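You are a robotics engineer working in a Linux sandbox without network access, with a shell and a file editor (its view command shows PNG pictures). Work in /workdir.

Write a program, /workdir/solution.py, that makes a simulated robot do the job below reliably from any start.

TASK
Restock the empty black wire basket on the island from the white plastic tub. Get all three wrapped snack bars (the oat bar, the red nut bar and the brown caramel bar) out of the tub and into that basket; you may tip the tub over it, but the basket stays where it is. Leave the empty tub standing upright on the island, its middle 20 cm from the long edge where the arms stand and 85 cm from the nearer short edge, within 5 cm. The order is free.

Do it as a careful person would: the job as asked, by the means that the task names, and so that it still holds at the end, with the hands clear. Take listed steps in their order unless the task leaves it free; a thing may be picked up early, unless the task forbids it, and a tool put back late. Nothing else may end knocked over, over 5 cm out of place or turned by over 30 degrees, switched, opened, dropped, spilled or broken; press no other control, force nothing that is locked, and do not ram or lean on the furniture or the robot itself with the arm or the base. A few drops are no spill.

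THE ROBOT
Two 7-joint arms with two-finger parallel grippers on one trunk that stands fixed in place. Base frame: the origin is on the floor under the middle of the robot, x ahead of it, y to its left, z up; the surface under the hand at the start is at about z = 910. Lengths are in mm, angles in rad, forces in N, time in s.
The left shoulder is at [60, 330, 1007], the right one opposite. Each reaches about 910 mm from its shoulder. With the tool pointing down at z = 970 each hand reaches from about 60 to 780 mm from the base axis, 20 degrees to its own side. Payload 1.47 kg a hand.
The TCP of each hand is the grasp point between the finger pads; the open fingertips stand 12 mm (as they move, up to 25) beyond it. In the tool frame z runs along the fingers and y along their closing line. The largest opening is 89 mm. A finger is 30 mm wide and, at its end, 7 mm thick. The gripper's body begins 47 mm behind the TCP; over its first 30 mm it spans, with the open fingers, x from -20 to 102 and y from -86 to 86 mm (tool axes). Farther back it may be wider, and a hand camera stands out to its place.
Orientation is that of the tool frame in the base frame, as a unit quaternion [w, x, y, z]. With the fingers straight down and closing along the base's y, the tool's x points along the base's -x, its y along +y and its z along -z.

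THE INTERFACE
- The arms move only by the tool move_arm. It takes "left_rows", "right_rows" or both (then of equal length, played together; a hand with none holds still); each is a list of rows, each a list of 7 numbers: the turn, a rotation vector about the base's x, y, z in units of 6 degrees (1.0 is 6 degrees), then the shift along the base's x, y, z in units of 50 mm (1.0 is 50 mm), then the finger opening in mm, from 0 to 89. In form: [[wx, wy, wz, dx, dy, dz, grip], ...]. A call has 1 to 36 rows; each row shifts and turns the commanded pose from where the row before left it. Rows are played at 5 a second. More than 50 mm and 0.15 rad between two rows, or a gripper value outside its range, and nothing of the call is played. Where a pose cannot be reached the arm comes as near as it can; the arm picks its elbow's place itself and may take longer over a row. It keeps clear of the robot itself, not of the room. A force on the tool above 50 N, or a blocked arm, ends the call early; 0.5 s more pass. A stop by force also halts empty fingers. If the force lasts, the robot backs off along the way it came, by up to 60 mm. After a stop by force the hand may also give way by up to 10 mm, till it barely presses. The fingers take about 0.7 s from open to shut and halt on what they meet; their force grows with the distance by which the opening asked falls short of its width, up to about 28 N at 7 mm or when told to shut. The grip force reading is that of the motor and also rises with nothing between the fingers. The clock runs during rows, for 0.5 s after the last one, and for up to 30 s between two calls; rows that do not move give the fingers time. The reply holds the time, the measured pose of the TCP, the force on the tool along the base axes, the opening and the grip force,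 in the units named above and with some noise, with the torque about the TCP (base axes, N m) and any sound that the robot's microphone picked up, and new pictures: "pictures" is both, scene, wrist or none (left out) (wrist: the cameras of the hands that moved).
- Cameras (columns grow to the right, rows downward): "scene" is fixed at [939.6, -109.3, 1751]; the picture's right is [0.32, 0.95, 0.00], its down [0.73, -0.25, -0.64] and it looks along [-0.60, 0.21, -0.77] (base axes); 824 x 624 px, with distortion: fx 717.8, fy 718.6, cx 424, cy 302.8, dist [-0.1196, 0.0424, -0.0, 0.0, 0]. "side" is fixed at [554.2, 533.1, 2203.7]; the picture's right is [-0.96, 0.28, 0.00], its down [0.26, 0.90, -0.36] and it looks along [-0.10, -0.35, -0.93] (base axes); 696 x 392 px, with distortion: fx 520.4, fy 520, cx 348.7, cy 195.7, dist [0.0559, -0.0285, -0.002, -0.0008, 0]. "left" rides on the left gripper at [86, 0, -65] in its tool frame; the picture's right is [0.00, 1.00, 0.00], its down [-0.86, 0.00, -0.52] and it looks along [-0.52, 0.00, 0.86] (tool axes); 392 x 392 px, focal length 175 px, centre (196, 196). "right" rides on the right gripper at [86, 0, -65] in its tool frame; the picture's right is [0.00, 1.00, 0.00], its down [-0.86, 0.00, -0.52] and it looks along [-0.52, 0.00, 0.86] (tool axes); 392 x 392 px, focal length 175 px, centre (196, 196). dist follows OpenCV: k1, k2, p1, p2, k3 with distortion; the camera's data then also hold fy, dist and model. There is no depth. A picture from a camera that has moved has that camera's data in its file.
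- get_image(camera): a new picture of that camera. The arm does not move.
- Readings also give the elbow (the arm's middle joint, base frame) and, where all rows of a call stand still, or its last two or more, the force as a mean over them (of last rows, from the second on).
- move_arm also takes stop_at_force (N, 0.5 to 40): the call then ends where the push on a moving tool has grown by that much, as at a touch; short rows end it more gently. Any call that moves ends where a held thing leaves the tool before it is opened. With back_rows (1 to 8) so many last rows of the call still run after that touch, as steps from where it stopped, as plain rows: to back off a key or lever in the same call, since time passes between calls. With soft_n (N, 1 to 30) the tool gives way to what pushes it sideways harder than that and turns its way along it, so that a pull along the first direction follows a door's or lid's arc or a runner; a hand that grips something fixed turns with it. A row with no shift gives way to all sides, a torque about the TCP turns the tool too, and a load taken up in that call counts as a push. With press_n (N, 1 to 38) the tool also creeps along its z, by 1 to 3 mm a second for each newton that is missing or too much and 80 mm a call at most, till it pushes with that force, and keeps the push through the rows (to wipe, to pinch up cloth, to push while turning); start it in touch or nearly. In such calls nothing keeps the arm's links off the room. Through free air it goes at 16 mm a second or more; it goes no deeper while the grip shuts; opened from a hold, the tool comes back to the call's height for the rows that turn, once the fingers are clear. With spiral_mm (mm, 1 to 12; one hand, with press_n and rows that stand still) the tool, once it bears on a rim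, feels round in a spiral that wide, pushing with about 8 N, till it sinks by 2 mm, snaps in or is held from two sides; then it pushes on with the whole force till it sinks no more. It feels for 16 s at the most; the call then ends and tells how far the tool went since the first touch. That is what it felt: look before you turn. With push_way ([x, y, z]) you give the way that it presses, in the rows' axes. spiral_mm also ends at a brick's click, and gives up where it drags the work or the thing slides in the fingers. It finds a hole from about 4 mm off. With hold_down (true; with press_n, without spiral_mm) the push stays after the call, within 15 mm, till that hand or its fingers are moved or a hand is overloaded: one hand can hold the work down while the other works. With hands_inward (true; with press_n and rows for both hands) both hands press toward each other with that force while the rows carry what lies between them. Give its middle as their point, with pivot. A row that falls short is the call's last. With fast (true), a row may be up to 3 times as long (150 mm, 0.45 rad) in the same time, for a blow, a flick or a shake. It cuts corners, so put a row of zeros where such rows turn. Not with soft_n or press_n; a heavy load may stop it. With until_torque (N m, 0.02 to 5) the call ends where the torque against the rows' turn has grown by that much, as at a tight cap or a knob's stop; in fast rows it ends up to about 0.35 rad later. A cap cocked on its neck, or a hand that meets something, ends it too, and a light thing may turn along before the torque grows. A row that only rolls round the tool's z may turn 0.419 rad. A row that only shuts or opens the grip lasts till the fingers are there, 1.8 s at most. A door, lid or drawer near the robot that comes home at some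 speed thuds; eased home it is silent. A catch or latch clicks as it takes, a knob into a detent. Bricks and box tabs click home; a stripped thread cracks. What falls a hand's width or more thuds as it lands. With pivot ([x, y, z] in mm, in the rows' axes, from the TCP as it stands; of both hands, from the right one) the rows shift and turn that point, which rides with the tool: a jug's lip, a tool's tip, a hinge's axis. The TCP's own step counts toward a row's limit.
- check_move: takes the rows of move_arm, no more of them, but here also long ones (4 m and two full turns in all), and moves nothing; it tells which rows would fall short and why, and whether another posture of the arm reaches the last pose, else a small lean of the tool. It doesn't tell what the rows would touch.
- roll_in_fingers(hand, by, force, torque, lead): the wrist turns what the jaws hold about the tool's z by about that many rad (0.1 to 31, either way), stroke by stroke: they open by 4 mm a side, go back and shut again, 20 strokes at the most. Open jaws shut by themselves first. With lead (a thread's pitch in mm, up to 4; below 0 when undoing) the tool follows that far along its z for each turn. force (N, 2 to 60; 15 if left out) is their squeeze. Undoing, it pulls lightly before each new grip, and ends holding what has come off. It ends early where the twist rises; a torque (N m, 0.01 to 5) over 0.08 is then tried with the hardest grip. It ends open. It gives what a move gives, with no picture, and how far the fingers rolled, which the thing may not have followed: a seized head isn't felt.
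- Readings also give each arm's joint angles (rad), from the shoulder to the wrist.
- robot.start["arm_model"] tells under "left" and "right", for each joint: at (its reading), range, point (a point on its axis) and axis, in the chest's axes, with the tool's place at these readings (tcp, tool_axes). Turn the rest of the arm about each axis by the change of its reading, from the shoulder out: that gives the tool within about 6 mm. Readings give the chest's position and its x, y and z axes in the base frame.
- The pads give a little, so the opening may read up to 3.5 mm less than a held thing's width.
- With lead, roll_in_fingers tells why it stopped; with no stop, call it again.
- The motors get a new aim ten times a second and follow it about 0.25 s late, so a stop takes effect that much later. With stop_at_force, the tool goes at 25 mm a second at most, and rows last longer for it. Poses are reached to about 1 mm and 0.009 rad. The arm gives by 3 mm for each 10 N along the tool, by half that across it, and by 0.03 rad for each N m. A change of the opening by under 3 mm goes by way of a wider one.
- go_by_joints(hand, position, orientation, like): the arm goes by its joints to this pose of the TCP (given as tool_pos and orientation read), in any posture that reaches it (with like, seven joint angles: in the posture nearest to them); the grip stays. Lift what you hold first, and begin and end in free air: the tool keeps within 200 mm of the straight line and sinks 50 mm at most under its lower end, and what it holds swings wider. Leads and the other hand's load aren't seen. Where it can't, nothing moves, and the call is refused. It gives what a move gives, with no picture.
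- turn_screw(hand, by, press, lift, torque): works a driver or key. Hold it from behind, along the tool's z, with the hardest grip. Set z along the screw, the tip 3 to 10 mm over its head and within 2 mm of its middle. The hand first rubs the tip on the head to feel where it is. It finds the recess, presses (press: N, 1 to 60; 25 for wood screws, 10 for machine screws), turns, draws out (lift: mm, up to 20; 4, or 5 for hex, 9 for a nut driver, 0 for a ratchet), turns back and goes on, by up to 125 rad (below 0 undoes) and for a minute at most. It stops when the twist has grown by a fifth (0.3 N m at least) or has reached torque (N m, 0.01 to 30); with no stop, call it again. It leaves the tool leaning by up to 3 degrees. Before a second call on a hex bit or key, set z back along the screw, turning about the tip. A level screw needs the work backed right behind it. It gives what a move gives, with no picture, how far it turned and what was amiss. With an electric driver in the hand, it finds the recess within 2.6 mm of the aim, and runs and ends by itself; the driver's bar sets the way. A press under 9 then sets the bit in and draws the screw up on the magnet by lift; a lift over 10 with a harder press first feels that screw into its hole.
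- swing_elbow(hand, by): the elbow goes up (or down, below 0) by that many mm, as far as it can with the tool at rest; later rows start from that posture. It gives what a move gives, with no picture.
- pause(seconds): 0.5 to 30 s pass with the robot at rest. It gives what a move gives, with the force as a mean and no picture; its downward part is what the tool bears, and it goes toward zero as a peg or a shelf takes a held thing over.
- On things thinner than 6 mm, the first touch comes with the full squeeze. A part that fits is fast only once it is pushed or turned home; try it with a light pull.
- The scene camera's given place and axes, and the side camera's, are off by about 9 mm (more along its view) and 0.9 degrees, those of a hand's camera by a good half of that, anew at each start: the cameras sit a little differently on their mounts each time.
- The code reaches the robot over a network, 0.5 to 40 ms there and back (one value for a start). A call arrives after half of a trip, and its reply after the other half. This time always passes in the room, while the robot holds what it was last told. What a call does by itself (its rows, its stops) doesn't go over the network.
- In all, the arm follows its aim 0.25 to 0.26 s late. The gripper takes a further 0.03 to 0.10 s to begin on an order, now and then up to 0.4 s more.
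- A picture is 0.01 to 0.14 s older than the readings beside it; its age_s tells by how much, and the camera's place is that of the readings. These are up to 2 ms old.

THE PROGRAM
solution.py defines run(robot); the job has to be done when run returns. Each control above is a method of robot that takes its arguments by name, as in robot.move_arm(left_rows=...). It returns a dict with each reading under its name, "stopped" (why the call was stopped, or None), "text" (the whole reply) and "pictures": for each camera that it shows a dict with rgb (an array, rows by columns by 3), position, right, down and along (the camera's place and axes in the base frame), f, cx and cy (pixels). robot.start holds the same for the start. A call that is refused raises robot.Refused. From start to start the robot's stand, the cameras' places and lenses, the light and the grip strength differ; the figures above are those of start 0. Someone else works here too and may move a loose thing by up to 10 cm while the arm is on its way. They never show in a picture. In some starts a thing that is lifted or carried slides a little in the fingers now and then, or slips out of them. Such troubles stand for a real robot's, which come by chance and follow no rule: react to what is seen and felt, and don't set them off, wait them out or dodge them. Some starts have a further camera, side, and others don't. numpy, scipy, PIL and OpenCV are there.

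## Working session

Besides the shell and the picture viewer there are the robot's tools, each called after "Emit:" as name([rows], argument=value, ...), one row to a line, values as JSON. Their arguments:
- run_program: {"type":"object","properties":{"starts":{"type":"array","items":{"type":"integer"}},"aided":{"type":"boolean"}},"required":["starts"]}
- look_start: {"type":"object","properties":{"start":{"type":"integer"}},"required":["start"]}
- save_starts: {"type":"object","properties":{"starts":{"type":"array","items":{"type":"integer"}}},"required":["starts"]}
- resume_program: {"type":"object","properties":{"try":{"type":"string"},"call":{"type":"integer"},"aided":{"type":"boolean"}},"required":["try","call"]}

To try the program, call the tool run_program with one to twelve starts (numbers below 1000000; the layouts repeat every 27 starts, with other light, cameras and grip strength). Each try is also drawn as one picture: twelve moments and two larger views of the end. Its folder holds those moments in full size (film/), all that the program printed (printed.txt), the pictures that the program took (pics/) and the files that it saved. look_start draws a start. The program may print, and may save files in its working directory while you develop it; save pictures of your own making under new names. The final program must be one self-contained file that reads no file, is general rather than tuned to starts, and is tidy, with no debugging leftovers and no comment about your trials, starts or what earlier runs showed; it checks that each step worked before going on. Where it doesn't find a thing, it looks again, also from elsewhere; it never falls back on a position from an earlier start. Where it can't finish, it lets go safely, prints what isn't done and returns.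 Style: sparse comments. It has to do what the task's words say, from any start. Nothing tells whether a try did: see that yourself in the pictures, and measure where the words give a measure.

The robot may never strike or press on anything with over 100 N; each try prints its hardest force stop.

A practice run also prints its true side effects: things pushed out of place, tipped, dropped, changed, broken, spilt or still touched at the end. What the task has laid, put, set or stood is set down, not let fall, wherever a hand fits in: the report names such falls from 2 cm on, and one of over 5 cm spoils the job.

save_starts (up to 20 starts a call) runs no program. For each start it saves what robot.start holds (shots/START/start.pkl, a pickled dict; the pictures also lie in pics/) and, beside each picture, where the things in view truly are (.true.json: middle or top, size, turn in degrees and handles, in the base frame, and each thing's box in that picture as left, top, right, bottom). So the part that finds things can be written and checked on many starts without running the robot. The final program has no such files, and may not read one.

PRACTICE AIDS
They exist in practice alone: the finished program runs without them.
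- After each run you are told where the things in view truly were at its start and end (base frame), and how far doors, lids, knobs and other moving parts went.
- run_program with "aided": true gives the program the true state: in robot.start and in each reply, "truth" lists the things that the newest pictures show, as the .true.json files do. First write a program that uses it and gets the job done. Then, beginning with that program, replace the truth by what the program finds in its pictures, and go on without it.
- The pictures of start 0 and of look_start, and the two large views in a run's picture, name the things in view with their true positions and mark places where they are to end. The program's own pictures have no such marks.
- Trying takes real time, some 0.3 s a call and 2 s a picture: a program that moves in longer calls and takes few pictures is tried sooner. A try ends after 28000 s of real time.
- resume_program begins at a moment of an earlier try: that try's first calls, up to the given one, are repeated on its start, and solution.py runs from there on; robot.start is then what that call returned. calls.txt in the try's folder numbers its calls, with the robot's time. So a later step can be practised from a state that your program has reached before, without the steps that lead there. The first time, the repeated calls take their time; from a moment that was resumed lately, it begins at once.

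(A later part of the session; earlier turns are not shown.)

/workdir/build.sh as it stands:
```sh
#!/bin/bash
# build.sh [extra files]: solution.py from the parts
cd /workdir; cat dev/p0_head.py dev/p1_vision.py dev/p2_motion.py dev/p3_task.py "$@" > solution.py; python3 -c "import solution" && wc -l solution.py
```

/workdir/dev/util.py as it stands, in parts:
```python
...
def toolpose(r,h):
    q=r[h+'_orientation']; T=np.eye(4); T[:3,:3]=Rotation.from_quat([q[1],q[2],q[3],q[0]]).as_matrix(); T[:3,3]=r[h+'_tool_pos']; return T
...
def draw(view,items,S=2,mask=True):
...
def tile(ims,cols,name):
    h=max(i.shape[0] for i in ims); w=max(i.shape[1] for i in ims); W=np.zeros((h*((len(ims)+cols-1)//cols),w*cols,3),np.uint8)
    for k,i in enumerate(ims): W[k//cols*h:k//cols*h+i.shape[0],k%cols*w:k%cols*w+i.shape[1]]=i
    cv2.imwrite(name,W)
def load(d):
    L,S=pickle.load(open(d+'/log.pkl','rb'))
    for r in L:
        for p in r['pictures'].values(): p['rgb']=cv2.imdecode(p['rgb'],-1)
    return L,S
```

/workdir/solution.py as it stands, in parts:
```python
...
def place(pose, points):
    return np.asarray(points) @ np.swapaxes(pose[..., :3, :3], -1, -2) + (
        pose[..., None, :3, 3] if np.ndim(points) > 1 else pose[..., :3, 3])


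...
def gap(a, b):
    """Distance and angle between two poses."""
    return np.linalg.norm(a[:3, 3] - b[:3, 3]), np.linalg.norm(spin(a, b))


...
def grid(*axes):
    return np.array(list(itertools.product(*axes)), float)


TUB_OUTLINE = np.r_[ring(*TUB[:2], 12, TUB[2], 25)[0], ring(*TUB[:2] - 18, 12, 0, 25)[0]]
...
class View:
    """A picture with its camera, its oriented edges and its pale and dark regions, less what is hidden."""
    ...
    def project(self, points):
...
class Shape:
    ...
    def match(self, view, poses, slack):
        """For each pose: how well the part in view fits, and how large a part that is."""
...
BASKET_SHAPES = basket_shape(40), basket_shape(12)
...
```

Emit:
run_program(starts=[1201,2302,3403,4504,5605,6706,7807,8908,9009,10110,11211,12312])

```text
start 1201: the program ran to its end; ended at 78 s after 29 calls; force stops 0; side effects: none; picture: runs/018_start1201/film.png
truly, at the start (base frame, mm): snack bar middle [586.0, -54.0, 924.0], turned 92.0 degrees; cookie basket top [600.0, 250.0, 915.0], turned 90.0 degrees; snack bar middle [618.0, -5.0, 924.0], turned 92.0 degrees; snack bar middle [551.0, -30.0, 924.0], turned 90.0 degrees; white tub middle [599.0, -30.0, 952.0], turned 90.0 degrees
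truly, at the end (base frame, mm): snack bar middle [585.0, 288.0, 925.0], turned -89.0 degrees; cookie basket top [600.0, 250.0, 915.0], turned 90.0 degrees; snack bar middle [621.0, 287.0, 925.0], turned -90.0 degrees; snack bar middle [549.0, 286.0, 925.0], turned -90.0 degrees; white tub middle [571.0, -260.0, 952.0], turned 14.0 degrees; island snack end top [560.0, -850.0, 910.0], turned 90.0 degrees; cookie basket middle [600.0, 250.0, 955.0], turned 90.0 degrees
The bars are in the basket and the tub stands at its place.

start 2302: the program ran to its end; ended at 79 s after 29 calls; force stops 0; side effects: none; picture: runs/018_start2302/film.png
truly, at the start (base frame, mm): snack bar middle [586.0, -55.0, 924.0], turned 92.0 degrees; cookie basket top [600.0, 250.0, 915.0], turned 90.0 degrees; snack bar middle [618.0, -5.0, 924.0], turned 92.0 degrees; snack bar middle [551.0, -30.0, 924.0], turned 90.0 degrees; white tub middle [599.0, -30.0, 952.0], turned 90.0 degrees; island snack end top [560.0, -850.0, 910.0], turned 90.0 degrees; cookie basket middle [600.0, 250.0, 955.0], turned 90.0 degrees
truly, at the end (base frame, mm): snack bar middle [583.0, 296.0, 925.0], turned -91.0 degrees; cookie basket top [600.0, 250.0, 915.0], turned 90.0 degrees; snack bar middle [621.0, 284.0, 925.0], turned -92.0 degrees; snack bar middle [544.0, 291.0, 925.0], turned -87.0 degrees; white tub middle [569.0, -259.0, 952.0], turned 16.0 degrees; island snack end top [560.0, -850.0, 910.0], turned 90.0 degrees; cookie basket middle [600.0, 250.0, 955.0], turned 90.0 degrees
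The bars are in the basket and the tub stands at its place.

start 3403: the program ran to its end; ended at 80 s after 29 calls; force stops 0; side effects: none; picture: runs/018_start3403/film.png
truly, at the start (base frame, mm): snack bar middle [586.0, -55.0, 924.0], turned 92.0 degrees; cookie basket top [600.0, 250.0, 915.0], turned 90.0 degrees; snack bar middle [618.0, -5.0, 924.0], turned 92.0 degrees; snack bar middle [551.0, -30.0, 924.0], turned 90.0 degrees; white tub middle [599.0, -30.0, 952.0], turned 90.0 degrees; cookie basket middle [600.0, 250.0, 955.0], turned 90.0 degrees
truly, at the end (base frame, mm): snack bar middle [581.0, 289.0, 925.0], turned -89.0 degrees; cookie basket top [600.0, 250.0, 915.0], turned 90.0 degrees; snack bar middle [619.0, 285.0, 925.0], turned -93.0 degrees; snack bar middle [541.0, 284.0, 925.0], turned -91.0 degrees; white tub middle [567.0, -263.0, 952.0], turned 14.0 degrees; island snack end top [560.0, -850.0, 910.0], turned 90.0 degrees; cookie basket middle [600.0, 250.0, 955.0], turned 90.0 degrees
The bars are in the basket and the tub stands at its place.

start 4504: the program ran to its end; ended at 79 s after 29 calls; force stops 0; side effects: none; picture: runs/018_start4504/film.png
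truly, at the start (base frame, mm): snack bar middle [586.0, -4.0, 924.0], turned 92.0 degrees; cookie basket top [600.0, 300.0, 915.0], turned 90.0 degrees; snack bar middle [618.0, 45.0, 924.0], turned 92.0 degrees; snack bar middle [551.0, 20.0, 924.0], turned 90.0 degrees; white tub middle [599.0, 20.0, 952.0], turned 90.0 degrees; island snack end top [560.0, -800.0, 910.0], turned 90.0 degrees
truly, at the end (base frame, mm): snack bar middle [585.0, 348.0, 925.0], turned -93.0 degrees; cookie basket top [600.0, 300.0, 915.0], turned 90.0 degrees; snack bar middle [623.0, 342.0, 925.0], turned -91.0 degrees; snack bar middle [544.0, 348.0, 925.0], turned -89.0 degrees; white tub middle [571.0, -205.0, 952.0], turned 15.0 degrees; island snack end top [560.0, -800.0, 910.0], turned 90.0 degrees; cookie basket middle [600.0, 300.0, 955.0], turned 90.0 degrees
The bars are in the basket and the tub stands at its place.

start 5605: the program ran to its end; ended at 80 s after 29 calls; force stops 0; side effects: none; picture: runs/018_start5605/film.png
truly, at the start (base frame, mm): snack bar middle [586.0, -55.0, 924.0], turned 92.0 degrees; cookie basket top [600.0, 250.0, 915.0], turned 90.0 degrees; snack bar middle [618.0, -5.0, 924.0], turned 92.0 degrees; snack bar middle [551.0, -30.0, 924.0], turned 90.0 degrees; white tub middle [599.0, -30.0, 952.0], turned 90.0 degrees
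truly, at the end (base frame, mm): snack bar middle [581.0, 292.0, 925.0], turned -90.0 degrees; cookie basket top [600.0, 250.0, 915.0], turned 90.0 degrees; snack bar middle [619.0, 290.0, 925.0], turned -92.0 degrees; snack bar middle [540.0, 290.0, 925.0], turned -91.0 degrees; white tub middle [565.0, -262.0, 952.0], turned 15.0 degrees; island snack end top [560.0, -850.0, 910.0], turned 90.0 degrees; cookie basket middle [600.0, 250.0, 955.0], turned 90.0 degrees
The bars are in the basket and the tub stands at its place.

start 6706: the program ran to its end; ended at 79 s after 29 calls; force stops 0; side effects: none; picture: runs/018_start6706/film.png
truly, at the start (base frame, mm): snack bar middle [586.0, -55.0, 924.0], turned 92.0 degrees; cookie basket top [600.0, 250.0, 915.0], turned 90.0 degrees; snack bar middle [618.0, -5.0, 924.0], turned 92.0 degrees; snack bar middle [551.0, -30.0, 924.0], turned 90.0 degrees; white tub middle [599.0, -30.0, 952.0], turned 90.0 degrees; cookie basket middle [600.0, 250.0, 955.0], turned 90.0 degrees
truly, at the end (base frame, mm): snack bar middle [585.0, 290.0, 925.0], turned -89.0 degrees; cookie basket top [600.0, 250.0, 915.0], turned 90.0 degrees; snack bar middle [621.0, 292.0, 925.0], turned -90.0 degrees; snack bar middle [539.0, 291.0, 925.0], turned -87.0 degrees; white tub middle [572.0, -257.0, 952.0], turned 15.0 degrees; island snack end top [560.0, -850.0, 910.0], turned 90.0 degrees; cookie basket middle [600.0, 250.0, 955.0], turned 90.0 degrees
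The bars are in the basket and the tub stands at its place.

start 7807: the program ran to its end; ended at 77 s after 29 calls; force stops 0; side effects: none; picture: runs/018_start7807/film.png
truly, at the start (base frame, mm): snack bar middle [586.0, -55.0, 924.0], turned 92.0 degrees; cookie basket top [600.0, 250.0, 915.0], turned 90.0 degrees; snack bar middle [618.0, -5.0, 924.0], turned 92.0 degrees; snack bar middle [551.0, -30.0, 924.0], turned 90.0 degrees; white tub middle [599.0, -30.0, 952.0], turned 90.0 degrees
truly, at the end (base frame, mm): snack bar middle [584.0, 294.0, 925.0], turned -92.0 degrees; cookie basket top [600.0, 250.0, 915.0], turned 90.0 degrees; snack bar middle [622.0, 290.0, 925.0], turned -91.0 degrees; snack bar middle [545.0, 289.0, 925.0], turned -90.0 degrees; white tub middle [569.0, -252.0, 952.0], turned 15.0 degrees; island snack end top [560.0, -850.0, 910.0], turned 90.0 degrees; cookie basket middle [600.0, 250.0, 955.0], turned 90.0 degrees
The bars are in the basket and the tub stands at its place.

start 8908: the program ran to its end; ended at 78 s after 29 calls; force stops 0; side effects: none; picture: runs/018_start8908/film.png
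truly, at the start (base frame, mm): snack bar middle [586.0, -4.0, 924.0], turned 92.0 degrees; cookie basket top [600.0, 300.0, 915.0], turned 90.0 degrees; snack bar middle [618.0, 45.0, 924.0], turned 92.0 degrees; snack bar middle [551.0, 20.0, 924.0], turned 90.0 degrees; white tub middle [599.0, 20.0, 952.0], turned 90.0 degrees; cookie basket middle [600.0, 300.0, 955.0], turned 90.0 degrees
truly, at the end (base frame, mm): snack bar middle [585.0, 342.0, 925.0], turned -89.0 degrees; cookie basket top [600.0, 300.0, 915.0], turned 90.0 degrees; snack bar middle [620.0, 339.0, 925.0], turned -90.0 degrees; snack bar middle [544.0, 343.0, 925.0], turned -90.0 degrees; white tub middle [569.0, -206.0, 952.0], turned 15.0 degrees; island snack end top [560.0, -800.0, 910.0], turned 90.0 degrees; cookie basket middle [600.0, 300.0, 955.0], turned 90.0 degrees
The bars are in the basket and the tub stands at its place.

start 9009: the program ran to its end; ended at 118 s after 45 calls; force stops 0; side effects: none; picture: runs/018_start9009/film.png
truly, at the start (base frame, mm): snack bar middle [586.0, -55.0, 924.0], turned 92.0 degrees; cookie basket top [600.0, 250.0, 915.0], turned 90.0 degrees; snack bar middle [618.0, -5.0, 924.0], turned 92.0 degrees; snack bar middle [551.0, -30.0, 924.0], turned 90.0 degrees; white tub middle [599.0, -30.0, 952.0], turned 90.0 degrees; cookie basket middle [600.0, 250.0, 955.0], turned 90.0 degrees
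truly, at the end (base frame, mm): snack bar middle [578.0, 285.0, 925.0], turned -89.0 degrees; cookie basket top [600.0, 250.0, 915.0], turned 90.0 degrees; snack bar middle [618.0, 289.0, 925.0], turned -86.0 degrees; snack bar middle [543.0, 292.0, 925.0], turned -91.0 degrees; white tub middle [568.0, -260.0, 952.0], turned 15.0 degrees; island snack end top [560.0, -850.0, 910.0], turned 90.0 degrees; cookie basket middle [600.0, 250.0, 955.0], turned 90.0 degrees
the tub slid in the fingers
The bars are in the basket and the tub stands at its place.

start 10110: the program ran to its end; ended at 77 s after 29 calls; force stops 0; side effects: none; picture: runs/018_start10110/film.png
truly, at the start (base frame, mm): snack bar middle [536.0, -5.0, 924.0], turned 92.0 degrees; cookie basket top [550.0, 300.0, 915.0], turned 90.0 degrees; snack bar middle [568.0, 45.0, 924.0], turned 92.0 degrees; snack bar middle [501.0, 20.0, 924.0], turned 90.0 degrees; white tub middle [549.0, 20.0, 952.0], turned 90.0 degrees
truly, at the end (base frame, mm): snack bar middle [537.0, 342.0, 925.0], turned -90.0 degrees; cookie basket top [550.0, 300.0, 915.0], turned 90.0 degrees; snack bar middle [572.0, 340.0, 925.0], turned -91.0 degrees; snack bar middle [495.0, 346.0, 925.0], turned -79.0 degrees; white tub middle [520.0, -208.0, 952.0], turned 16.0 degrees; island snack end top [510.0, -800.0, 910.0], turned 90.0 degrees; cookie basket middle [550.0, 300.0, 955.0], turned 90.0 degrees; wrapped cup sleeve middle [880.0, 290.0, 1187.0], turned 90.0 degrees; wrapped cup sleeve middle [915.0, 400.0, 1195.0], turned 90.0 degrees
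The bars are in the basket and the tub stands at its place.

start 11211: the program ran to its end; ended at 77 s after 29 calls; force stops 0; side effects: none; picture: runs/018_start11211/film.png
truly, at the start (base frame, mm): snack bar middle [536.0, -5.0, 924.0], turned 92.0 degrees; cookie basket top [550.0, 300.0, 915.0], turned 90.0 degrees; snack bar middle [568.0, 45.0, 924.0], turned 92.0 degrees; snack bar middle [501.0, 20.0, 924.0], turned 90.0 degrees; white tub middle [549.0, 20.0, 952.0], turned 90.0 degrees
truly, at the end (base frame, mm): snack bar middle [534.0, 356.0, 925.0], turned -89.0 degrees; cookie basket top [550.0, 300.0, 915.0], turned 90.0 degrees; snack bar middle [572.0, 340.0, 925.0], turned -93.0 degrees; snack bar middle [495.0, 357.0, 925.0], turned -81.0 degrees; white tub middle [519.0, -208.0, 952.0], turned 16.0 degrees; island snack end top [510.0, -800.0, 910.0], turned 90.0 degrees; cookie basket middle [550.0, 300.0, 955.0], turned 90.0 degrees; wrapped cup sleeve middle [880.0, 290.0, 1187.0], turned 90.0 degrees
The bars are in the basket and the tub stands at its place.

start 12312: the program ran to its end; ended at 78 s after 29 calls; force stops 0; side effects: none; picture: runs/018_start12312/film.png
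truly, at the start (base frame, mm): snack bar middle [536.0, -5.0, 924.0], turned 92.0 degrees; cookie basket top [550.0, 300.0, 915.0], turned 90.0 degrees; snack bar middle [568.0, 45.0, 924.0], turned 92.0 degrees; snack bar middle [501.0, 20.0, 924.0], turned 90.0 degrees; white tub middle [549.0, 20.0, 952.0], turned 90.0 degrees; cookie basket middle [550.0, 300.0, 955.0], turned 90.0 degrees
truly, at the end (base frame, mm): snack bar middle [531.0, 339.0, 925.0], turned -90.0 degrees; cookie basket top [550.0, 300.0, 915.0], turned 90.0 degrees; snack bar middle [570.0, 343.0, 925.0], turned -88.0 degrees; snack bar middle [490.0, 341.0, 925.0], turned -91.0 degrees; white tub middle [517.0, -209.0, 952.0], turned 30.0 degrees; island snack end top [510.0, -800.0, 910.0], turned 90.0 degrees; cookie basket middle [550.0, 300.0, 955.0], turned 90.0 degrees; wrapped cup sleeve middle [880.0, 290.0, 1187.0], turned 90.0 degrees
The bars are in the basket and the tub stands at its place.
```

View /workdir/runs/018_start9009/film.png

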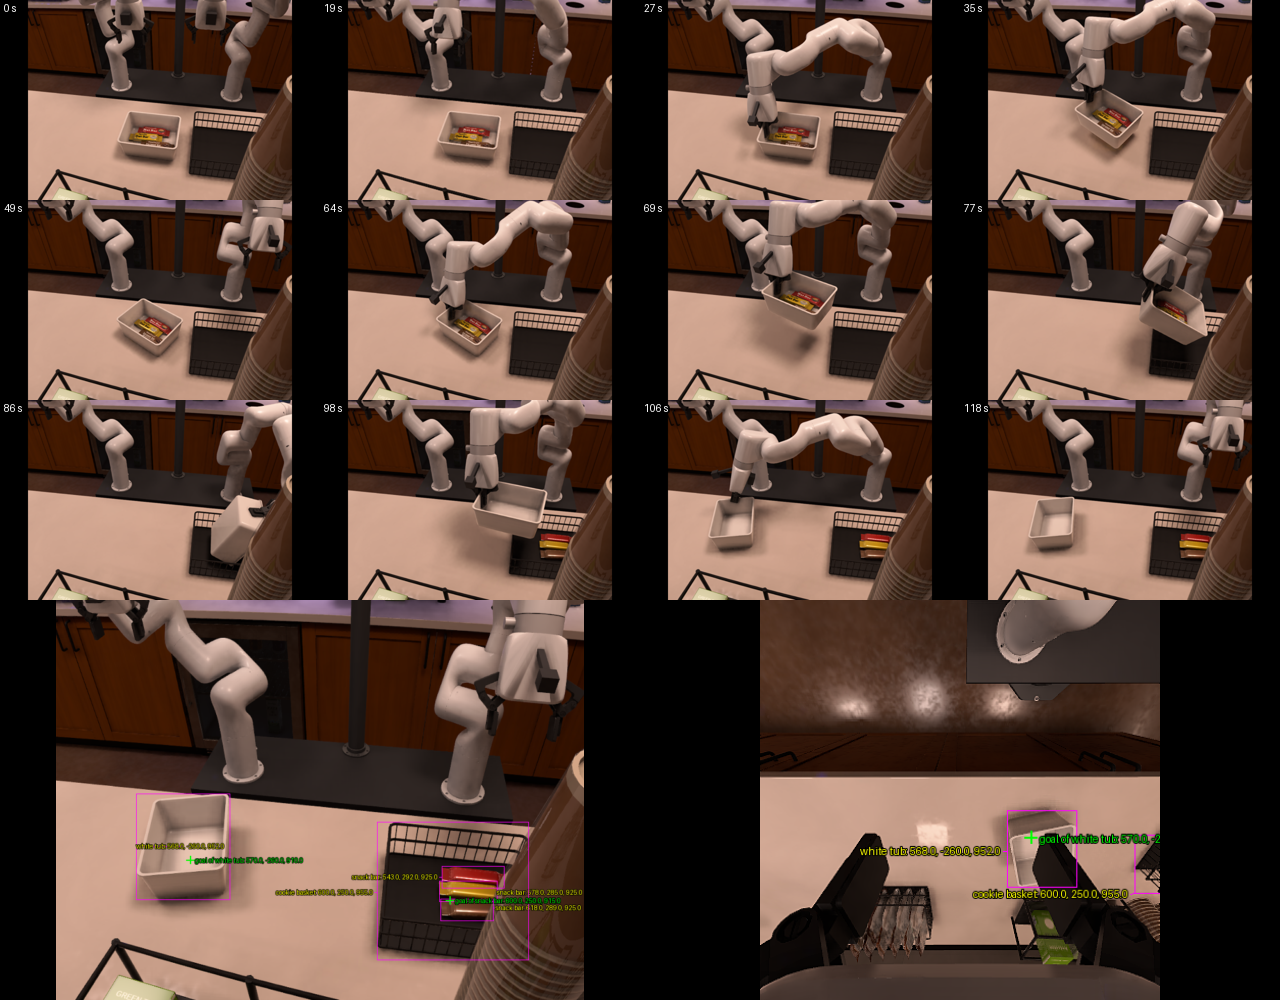

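Emit:
run_program(starts=[20013,31114,42215,53316,64417,75518,86619,97720,108821,219922,330023,441124])

```text
start 20013: the program ran to its end; ended at 79 s after 29 calls; force stops 0; side effects: none; picture: runs/019_start20013/film.png
truly, at the start (base frame, mm): snack bar middle [536.0, -4.0, 924.0], turned 92.0 degrees; cookie basket top [550.0, 300.0, 915.0], turned 90.0 degrees; snack bar middle [568.0, 45.0, 924.0], turned 92.0 degrees; snack bar middle [501.0, 20.0, 924.0], turned 90.0 degrees; white tub middle [549.0, 20.0, 952.0], turned 90.0 degrees
truly, at the end (base frame, mm): snack bar middle [534.0, 342.0, 925.0], turned -92.0 degrees; cookie basket top [550.0, 300.0, 915.0], turned 90.0 degrees; snack bar middle [571.0, 333.0, 925.0], turned -91.0 degrees; snack bar middle [489.0, 341.0, 925.0], turned -89.0 degrees; white tub middle [516.0, -215.0, 952.0], turned 15.0 degrees; island snack end top [510.0, -800.0, 910.0], turned 90.0 degrees; cookie basket middle [550.0, 300.0, 955.0], turned 90.0 degrees; wrapped cup sleeve middle [880.0, 290.0, 1187.0], turned 90.0 degrees
The bars are in the basket and the tub stands at its place.

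start 31114: the program ran to its end; ended at 78 s after 29 calls; force stops 0; side effects: none; picture: runs/019_start31114/film.png
truly, at the start (base frame, mm): snack bar middle [586.0, -54.0, 924.0], turned 92.0 degrees; cookie basket top [600.0, 250.0, 915.0], turned 90.0 degrees; snack bar middle [618.0, -5.0, 924.0], turned 92.0 degrees; snack bar middle [551.0, -30.0, 924.0], turned 90.0 degrees; white tub middle [599.0, -30.0, 952.0], turned 90.0 degrees; island snack end top [560.0, -850.0, 910.0], turned 90.0 degrees
truly, at the end (base frame, mm): snack bar middle [579.0, 297.0, 925.0], turned -89.0 degrees; cookie basket top [600.0, 250.0, 915.0], turned 90.0 degrees; snack bar middle [618.0, 293.0, 925.0], turned -88.0 degrees; snack bar middle [540.0, 290.0, 925.0], turned -90.0 degrees; white tub middle [563.0, -263.0, 952.0], turned 16.0 degrees; island snack end top [560.0, -850.0, 910.0], turned 90.0 degrees; cookie basket middle [600.0, 250.0, 955.0], turned 90.0 degrees
The bars are in the basket and the tub stands at its place.

start 42215: the program ran to its end; ended at 77 s after 29 calls; force stops 0; side effects: none; picture: runs/019_start42215/film.png
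truly, at the start (base frame, mm): snack bar middle [586.0, -4.0, 924.0], turned 92.0 degrees; cookie basket top [600.0, 300.0, 915.0], turned 90.0 degrees; snack bar middle [618.0, 45.0, 924.0], turned 92.0 degrees; snack bar middle [551.0, 20.0, 924.0], turned 90.0 degrees; white tub middle [599.0, 20.0, 952.0], turned 90.0 degrees
truly, at the end (base frame, mm): snack bar middle [583.0, 341.0, 925.0], turned -89.0 degrees; cookie basket top [600.0, 300.0, 915.0], turned 90.0 degrees; snack bar middle [618.0, 337.0, 925.0], turned -91.0 degrees; snack bar middle [538.0, 341.0, 925.0], turned -89.0 degrees; white tub middle [570.0, -208.0, 952.0], turned 15.0 degrees; island snack end top [560.0, -800.0, 910.0], turned 90.0 degrees; cookie basket middle [600.0, 300.0, 955.0], turned 90.0 degrees
The bars are in the basket and the tub stands at its place.

start 53316: the program ran to its end; ended at 82 s after 29 calls; force stops 0; side effects: none; picture: runs/019_start53316/film.png
truly, at the start (base frame, mm): snack bar middle [586.0, -55.0, 924.0], turned 92.0 degrees; cookie basket top [600.0, 250.0, 915.0], turned 90.0 degrees; snack bar middle [618.0, -5.0, 924.0], turned 92.0 degrees; snack bar middle [551.0, -30.0, 924.0], turned 90.0 degrees; white tub middle [599.0, -30.0, 952.0], turned 90.0 degrees
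truly, at the end (base frame, mm): snack bar middle [583.0, 293.0, 925.0], turned -89.0 degrees; cookie basket top [600.0, 250.0, 915.0], turned 90.0 degrees; snack bar middle [620.0, 289.0, 925.0], turned -91.0 degrees; snack bar middle [546.0, 295.0, 925.0], turned -90.0 degrees; white tub middle [568.0, -259.0, 952.0], turned 15.0 degrees; island snack end top [560.0, -850.0, 910.0], turned 90.0 degrees; cookie basket middle [600.0, 250.0, 955.0], turned 90.0 degrees
The bars are in the basket and the tub stands at its place.

start 64417: the program ran to its end; ended at 78 s after 29 calls; force stops 0; side effects: none; picture: runs/019_start64417/film.png
truly, at the start (base frame, mm): snack bar middle [586.0, -5.0, 924.0], turned 92.0 degrees; cookie basket top [600.0, 300.0, 915.0], turned 90.0 degrees; snack bar middle [618.0, 45.0, 924.0], turned 92.0 degrees; snack bar middle [551.0, 20.0, 924.0], turned 90.0 degrees; white tub middle [599.0, 20.0, 952.0], turned 90.0 degrees; island snack end top [560.0, -800.0, 910.0], turned 90.0 degrees; cookie basket middle [600.0, 300.0, 955.0], turned 90.0 degrees
truly, at the end (base frame, mm): snack bar middle [582.0, 347.0, 925.0], turned -88.0 degrees; cookie basket top [600.0, 300.0, 915.0], turned 90.0 degrees; snack bar middle [617.0, 346.0, 925.0], turned -90.0 degrees; snack bar middle [545.0, 344.0, 925.0], turned -84.0 degrees; white tub middle [574.0, -203.0, 952.0], turned 15.0 degrees; island snack end top [560.0, -800.0, 910.0], turned 90.0 degrees; cookie basket middle [600.0, 300.0, 955.0], turned 90.0 degrees
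The bars are in the basket and the tub stands at its place.

start 75518: the program ran to its end; ended at 78 s after 29 calls; force stops 0; side effects: none; picture: runs/019_start75518/film.png
truly, at the start (base frame, mm): snack bar middle [586.0, -5.0, 924.0], turned 92.0 degrees; cookie basket top [600.0, 300.0, 915.0], turned 90.0 degrees; snack bar middle [618.0, 45.0, 924.0], turned 92.0 degrees; snack bar middle [551.0, 20.0, 924.0], turned 90.0 degrees; white tub middle [599.0, 20.0, 952.0], turned 90.0 degrees; island snack end top [560.0, -800.0, 910.0], turned 90.0 degrees; cookie basket middle [600.0, 300.0, 955.0], turned 90.0 degrees
truly, at the end (base frame, mm): snack bar middle [585.0, 344.0, 925.0], turned -89.0 degrees; cookie basket top [600.0, 300.0, 915.0], turned 90.0 degrees; snack bar middle [621.0, 342.0, 925.0], turned -91.0 degrees; snack bar middle [540.0, 338.0, 925.0], turned -88.0 degrees; white tub middle [571.0, -207.0, 952.0], turned 15.0 degrees; island snack end top [560.0, -800.0, 910.0], turned 90.0 degrees; cookie basket middle [600.0, 300.0, 955.0], turned 90.0 degrees
The bars are in the basket and the tub stands at its place.

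start 86619: the program ran to its end; ended at 73 s after 29 calls; force stops 0; side effects: none; picture: runs/019_start86619/film.png
truly, at the start (base frame, mm): snack bar middle [536.0, -4.0, 924.0], turned 92.0 degrees; cookie basket top [550.0, 300.0, 915.0], turned 90.0 degrees; snack bar middle [568.0, 45.0, 924.0], turned 92.0 degrees; snack bar middle [501.0, 20.0, 924.0], turned 90.0 degrees; white tub middle [549.0, 20.0, 952.0], turned 90.0 degrees
truly, at the end (base frame, mm): snack bar middle [537.0, 337.0, 925.0], turned -88.0 degrees; cookie basket top [550.0, 300.0, 915.0], turned 90.0 degrees; snack bar middle [581.0, 338.0, 925.0], turned -95.0 degrees; snack bar middle [497.0, 340.0, 925.0], turned -87.0 degrees; white tub middle [522.0, -202.0, 952.0], turned 15.0 degrees; island snack end top [510.0, -800.0, 910.0], turned 90.0 degrees; cookie basket middle [550.0, 300.0, 955.0], turned 90.0 degrees; wrapped cup sleeve middle [880.0, 290.0, 1187.0], turned 90.0 degrees
The bars are in the basket and the tub stands at its place.

start 97720: the program ran to its end; ended at 79 s after 29 calls; force stops 0; side effects: none; picture: runs/019_start97720/film.png
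truly, at the start (base frame, mm): snack bar middle [586.0, -55.0, 924.0], turned 92.0 degrees; cookie basket top [600.0, 250.0, 915.0], turned 90.0 degrees; snack bar middle [618.0, -5.0, 924.0], turned 92.0 degrees; snack bar middle [551.0, -30.0, 924.0], turned 90.0 degrees; white tub middle [599.0, -30.0, 952.0], turned 90.0 degrees
truly, at the end (base frame, mm): snack bar middle [584.0, 288.0, 925.0], turned -91.0 degrees; cookie basket top [600.0, 250.0, 915.0], turned 90.0 degrees; snack bar middle [620.0, 290.0, 925.0], turned -92.0 degrees; snack bar middle [545.0, 290.0, 925.0], turned -90.0 degrees; white tub middle [568.0, -257.0, 952.0], turned 15.0 degrees; island snack end top [560.0, -850.0, 910.0], turned 90.0 degrees; cookie basket middle [600.0, 250.0, 955.0], turned 90.0 degrees
The bars are in the basket and the tub stands at its place.

start 108821: the program ran to its end; ended at 85 s after 32 calls; force stops 0; side effects: none; picture: runs/019_start108821/film.png
truly, at the start (base frame, mm): snack bar middle [586.0, -5.0, 924.0], turned 92.0 degrees; cookie basket top [600.0, 300.0, 915.0], turned 90.0 degrees; snack bar middle [618.0, 45.0, 924.0], turned 92.0 degrees; snack bar middle [551.0, 20.0, 924.0], turned 90.0 degrees; white tub middle [599.0, 20.0, 952.0], turned 90.0 degrees
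truly, at the end (base frame, mm): snack bar middle [610.0, 340.0, 925.0], turned -92.0 degrees; cookie basket top [600.0, 300.0, 915.0], turned 90.0 degrees; snack bar middle [646.0, 336.0, 925.0], turned -94.0 degrees; snack bar middle [567.0, 346.0, 925.0], turned -92.0 degrees; white tub middle [569.0, -206.0, 952.0], turned 15.0 degrees; island snack end top [560.0, -800.0, 910.0], turned 90.0 degrees; cookie basket middle [600.0, 300.0, 955.0], turned 90.0 degrees
The bars are in the basket and the tub stands at its place.

start 219922: the program ran to its end; ended at 80 s after 30 calls; force stops 0; side effects: none; picture: runs/019_start219922/film.png
truly, at the start (base frame, mm): snack bar middle [586.0, -55.0, 924.0], turned 92.0 degrees; cookie basket top [600.0, 250.0, 915.0], turned 90.0 degrees; snack bar middle [618.0, -5.0, 924.0], turned 92.0 degrees; snack bar middle [551.0, -30.0, 924.0], turned 90.0 degrees; white tub middle [599.0, -30.0, 952.0], turned 90.0 degrees; cookie basket middle [600.0, 250.0, 955.0], turned 90.0 degrees
truly, at the end (base frame, mm): snack bar middle [582.0, 296.0, 925.0], turned -93.0 degrees; cookie basket top [600.0, 250.0, 915.0], turned 90.0 degrees; snack bar middle [619.0, 285.0, 925.0], turned -95.0 degrees; snack bar middle [546.0, 294.0, 925.0], turned -94.0 degrees; white tub middle [569.0, -255.0, 952.0], turned 15.0 degrees; island snack end top [560.0, -850.0, 910.0], turned 90.0 degrees; cookie basket middle [600.0, 250.0, 955.0], turned 90.0 degrees
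The bars are in the basket and the tub stands at its place.

start 330023: the program ran to its end; ended at 78 s after 29 calls; force stops 0; side effects: none; picture: runs/019_start330023/film.png
truly, at the start (base frame, mm): snack bar middle [586.0, -5.0, 924.0], turned 92.0 degrees; cookie basket top [600.0, 300.0, 915.0], turned 90.0 degrees; snack bar middle [618.0, 45.0, 924.0], turned 92.0 degrees; snack bar middle [551.0, 20.0, 924.0], turned 90.0 degrees; white tub middle [599.0, 20.0, 952.0], turned 90.0 degrees
truly, at the end (base frame, mm): snack bar middle [588.0, 347.0, 925.0], turned -92.0 degrees; cookie basket top [600.0, 300.0, 915.0], turned 90.0 degrees; snack bar middle [627.0, 349.0, 925.0], turned -90.0 degrees; snack bar middle [552.0, 335.0, 925.0], turned -90.0 degrees; white tub middle [570.0, -204.0, 952.0], turned 16.0 degrees; island snack end top [560.0, -800.0, 910.0], turned 90.0 degrees; cookie basket middle [600.0, 300.0, 955.0], turned 90.0 degrees
The bars are in the basket and the tub stands at its place.

start 441124: the program ran to its end; ended at 83 s after 32 calls; force stops 0; side effects: none; picture: runs/019_start441124/film.png
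truly, at the start (base frame, mm): snack bar middle [586.0, -5.0, 924.0], turned 92.0 degrees; cookie basket top [600.0, 300.0, 915.0], turned 90.0 degrees; snack bar middle [618.0, 45.0, 924.0], turned 92.0 degrees; snack bar middle [551.0, 20.0, 924.0], turned 90.0 degrees; white tub middle [599.0, 20.0, 952.0], turned 90.0 degrees; island snack end top [560.0, -800.0, 910.0], turned 90.0 degrees
truly, at the end (base frame, mm): snack bar middle [595.0, 330.0, 925.0], turned -87.0 degrees; cookie basket top [600.0, 300.0, 915.0], turned 90.0 degrees; snack bar middle [632.0, 332.0, 925.0], turned -89.0 degrees; snack bar middle [553.0, 328.0, 925.0], turned -88.0 degrees; white tub middle [568.0, -216.0, 952.0], turned 15.0 degrees; island snack end top [560.0, -800.0, 910.0], turned 90.0 degrees; cookie basket middle [600.0, 300.0, 955.0], turned 90.0 degrees
The bars are in the basket and the tub stands at its place.
```

```bash
cd /workdir; for n in 330023 108821 219922 441124; do echo "$n: $(awk '{print $1":"($4=="check_move"?"chk":"mv")}' runs/019_start$n/calls.txt | tr '\n' ' ')"; done; md5sum solution.py runs/018_start1201/solution.py runs/019_start441124/solution.py; cat runs/018*/printed.txt runs/019*/printed.txt | sort | uniq -c
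python3 - <<'EOF'
import cv2,glob,numpy as np
rows=[]
for n in (108821,441124,219922):
    f=sorted(glob.glob(f'/workdir/runs/019_start{n}/pics/*_left.png'))[4:17]
    f=[f[k] for k in (1,2,4,6,9,11,12)]
    ims=[cv2.putText(cv2.resize(cv2.imread(p),(220,220)),f'{n} {p[-12:-9]}',(4,14),0,.45,(0,255,0),1) for p in f]
    rows.append(np.hstack(ims))
cv2.imwrite('/tmp/extra.png',np.vstack(rows))
EOF
```

```text
330023: 1:mv 2:mv 3:mv 4:mv 5:mv 6:chk 7:mv 8:mv 9:mv 10:chk 11:mv 12:mv 13:mv 14:mv 15:mv 16:mv 17:mv 18:mv 19:mv 20:chk 21:mv 22:mv 23:mv 24:mv 25:mv 26:mv 27:mv 28:mv 29:mv 
108821: 1:mv 2:mv 3:mv 4:mv 5:mv 6:chk 7:mv 8:mv 9:mv 10:chk 11:mv 12:mv 13:mv 14:chk 15:mv 16:mv 17:mv 18:mv 19:mv 20:mv 21:mv 22:mv 23:chk 24:mv 25:mv 26:mv 27:mv 28:mv 29:mv 30:mv 31:mv 32:mv 
219922: 1:mv 2:mv 3:mv 4:mv 5:mv 6:chk 7:mv 8:mv 9:mv 10:chk 11:mv 12:mv 13:mv 14:mv 15:mv 16:mv 17:mv 18:mv 19:mv 20:chk 21:mv 22:mv 23:mv 24:mv 25:mv 26:mv 27:mv 28:mv 29:mv 30:mv 
441124: 1:mv 2:mv 3:mv 4:mv 5:mv 6:chk 7:mv 8:mv 9:mv 10:chk 11:mv 12:mv 13:mv 14:chk 15:mv 16:mv 17:mv 18:mv 19:mv 20:mv 21:mv 22:mv 23:chk 24:mv 25:mv 26:mv 27:mv 28:mv 29:mv 30:mv 31:mv 32:mv 
7ab0321e0a45ea93562c2d27526ada2d  solution.py
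7ab0321e0a45ea93562c2d27526ada2d  runs/018_start1201/solution.py
7ab0321e0a45ea93562c2d27526ada2d  runs/019_start441124/solution.py
     24 The bars are in the basket and the tub stands at its place.
      1 the tub slid in the fingers
```

View /tmp/extra.png

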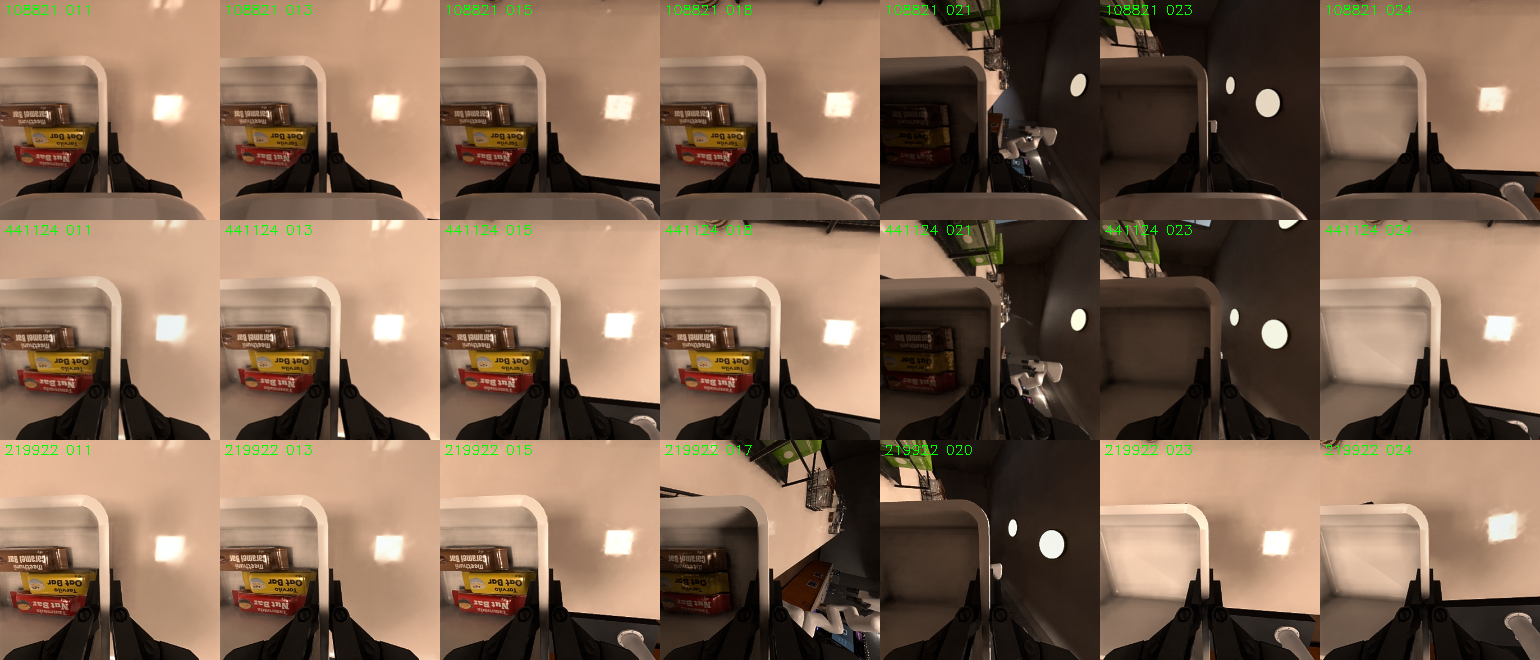

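```bash
cd /workdir; cp solution.py dev/solution_019.py; ./build.sh dev/debug.py
```

```text
1112 solution.py
```

Emit:
run_program(starts=[108821,441124], aided=true)

```text
start 108821: the program ran to its end; ended at 85 s after 32 calls; force stops 0; side effects: none; picture: runs/020_start108821/film.png
truly, at the start (base frame, mm): snack bar middle [586.0, -5.0, 924.0], turned 92.0 degrees; cookie basket top [600.0, 300.0, 915.0], turned 90.0 degrees; snack bar middle [618.0, 45.0, 924.0], turned 92.0 degrees; snack bar middle [551.0, 20.0, 924.0], turned 90.0 degrees; white tub middle [599.0, 20.0, 952.0], turned 90.0 degrees
truly, at the end (base frame, mm): snack bar middle [609.0, 344.0, 925.0], turned -91.0 degrees; cookie basket top [600.0, 300.0, 915.0], turned 90.0 degrees; snack bar middle [646.0, 341.0, 925.0], turned -93.0 degrees; snack bar middle [572.0, 348.0, 925.0], turned -91.0 degrees; white tub middle [569.0, -206.0, 952.0], turned 16.0 degrees; island snack end top [560.0, -800.0, 910.0], turned 90.0 degrees; cookie basket middle [600.0, 300.0, 955.0], turned 90.0 degrees
The bars are in the basket and the tub stands at its place.

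start 441124: the program ran to its end; ended at 83 s after 32 calls; force stops 0; side effects: none; picture: runs/020_start441124/film.png
truly, at the start (base frame, mm): snack bar middle [586.0, -5.0, 924.0], turned 92.0 degrees; cookie basket top [600.0, 300.0, 915.0], turned 90.0 degrees; snack bar middle [618.0, 45.0, 924.0], turned 92.0 degrees; snack bar middle [551.0, 20.0, 924.0], turned 90.0 degrees; white tub middle [599.0, 20.0, 952.0], turned 90.0 degrees; island snack end top [560.0, -800.0, 910.0], turned 90.0 degrees
truly, at the end (base frame, mm): snack bar middle [598.0, 332.0, 925.0], turned -86.0 degrees; cookie basket top [600.0, 300.0, 915.0], turned 90.0 degrees; snack bar middle [634.0, 328.0, 925.0], turned -88.0 degrees; snack bar middle [553.0, 328.0, 925.0], turned -87.0 degrees; white tub middle [567.0, -218.0, 952.0], turned 15.0 degrees; island snack end top [560.0, -800.0, 910.0], turned 90.0 degrees; cookie basket middle [600.0, 300.0, 955.0], turned 90.0 degrees
The bars are in the basket and the tub stands at its place.
```

```bash
cd /workdir; cp dev/solution_019.py solution.py; for n in 108821 441124; do grep "find_standing\|basket_moved\|^survey" runs/020_start$n/log.txt | cut -c1-200 | sed -n '4,14p'; echo; done
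cat > dev/t15.py <<'EOF'
exec(open('/workdir/dev/util.py').read())
def sview(r,st):
    tool=toolpose(r,'left'); body=[grid([-42,42],[-52,52],[-280,-50]),grid([0,102],[-25,25],[-95,-47])]
    return View(r['pictures']['scene'],st['scene_error'],[place(st['tub'],TUB_OUTLINE*1.05)]+[place(tool,b) for b in body])
if __name__=='__main__':
  ims=[]
  for d in sys.argv[1:]:
    L,S=load(d); B=[s for s in S if s[0]=='survey'][0][2]['basket']
    for name,i,st in [s for s in S if s[0]=='basket_moved'][:3]:
        v=sview(L[i],st); u,w,_=v.project(B[None,:3,3]); u,w=int(u[0]),int(w[0])
        im=draw(v,[(BASKET_SHAPES[1],st['basket'])],S=1); im=cv2.copyMakeBorder(im,200,200,200,200,0)[w+30:w+370,u+30:u+370]
        ims.append(cv2.resize(im,(510,510)))
        print(d[-6:],i,'old',BASKET_SHAPES[1].match(v,B[None],3)[:,0],'new',BASKET_SHAPES[1].match(v,st['basket'][None],3)[:,0],gap(B,st['basket']))
  tile(ims,3,'/tmp/a.png')
EOF
python3 dev/t15.py runs/020_start108821 runs/020_start441124
```

```text
survey corner (369,644,910 y-0 t0) basket (600,302,910 y90 t0) tub (598,21,910 y90 t0) goal [ 569. -206.] bars ['red(548,21,910 y90 t0)', 'bro(616,39,910 y90 t0)', 'oat(586,-1,910 y90 t0)'] errs [6.5 
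   find_standing (599,19,910 y90 t0) q=0.87
   find_standing (600,299,910 y89 t0) q=0.76
basket_moved False tub (598,18,947 y89 t2) cpu0.3
   find_standing (600,299,910 y89 t0) q=0.77
basket_moved False tub (601,61,1058 y89 t0) cpu0.3
   find_standing (623,299,910 y88 t0) q=0.76
basket_moved True tub (601,210,1059 y90 t2) cpu0.3
   find_standing (605,300,910 y88 t0) q=0.77
basket_moved False tub (602,210,1059 y90 t1) cpu0.3
   find_standing (624,299,910 y89 t0) q=0.70

survey corner (371,636,910 y-0 t0) basket (599,296,910 y90 t0) tub (596,16,910 y90 t0) goal [ 567. -215.] bars ['red(547,15,910 y90 t0)', 'bro(612,35,910 y90 t0)', 'oat(585,-7,910 y90 t0)'] errs [-1.7
   find_standing (598,18,910 y90 t0) q=0.94
   find_standing (599,295,910 y90 t0) q=0.74
basket_moved False tub (598,17,946 y90 t2) cpu0.3
   find_standing (599,292,910 y90 t0) q=0.72
basket_moved False tub (599,60,1059 y90 t1) cpu0.3
   find_standing (612,289,910 y93 t0) q=0.65
basket_moved True tub (600,202,1060 y89 t2) cpu0.3
   find_standing (617,264,910 y90 t0) q=0.53
basket_moved False tub (602,202,1060 y89 t1) cpu0.3
   find_standing (617,263,910 y90 t0) q=0.52

108821 8 old [0.73 0.9 ] new [0.73 0.9 ] (np.float64(0.0), np.float64(0.0))
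108821 9 old [0.72 0.73] new [0.72 0.73] (np.float64(0.0), np.float64(0.0))
108821 10 old [0.59 0.52] new [0.76 0.57] (np.float64(23.700211014209913), np.float64(1.7140004517299372))
441124 8 old [0.73 0.8 ] new [0.73 0.8 ] (np.float64(0.0), np.float64(0.0))
441124 9 old [0.73 0.61] new [0.73 0.61] (np.float64(0.0), np.float64(0.0))
441124 10 old [0.49 0.45] new [0.65 0.51] (np.float64(15.012122749325973), np.float64(3.460167228122034))
```

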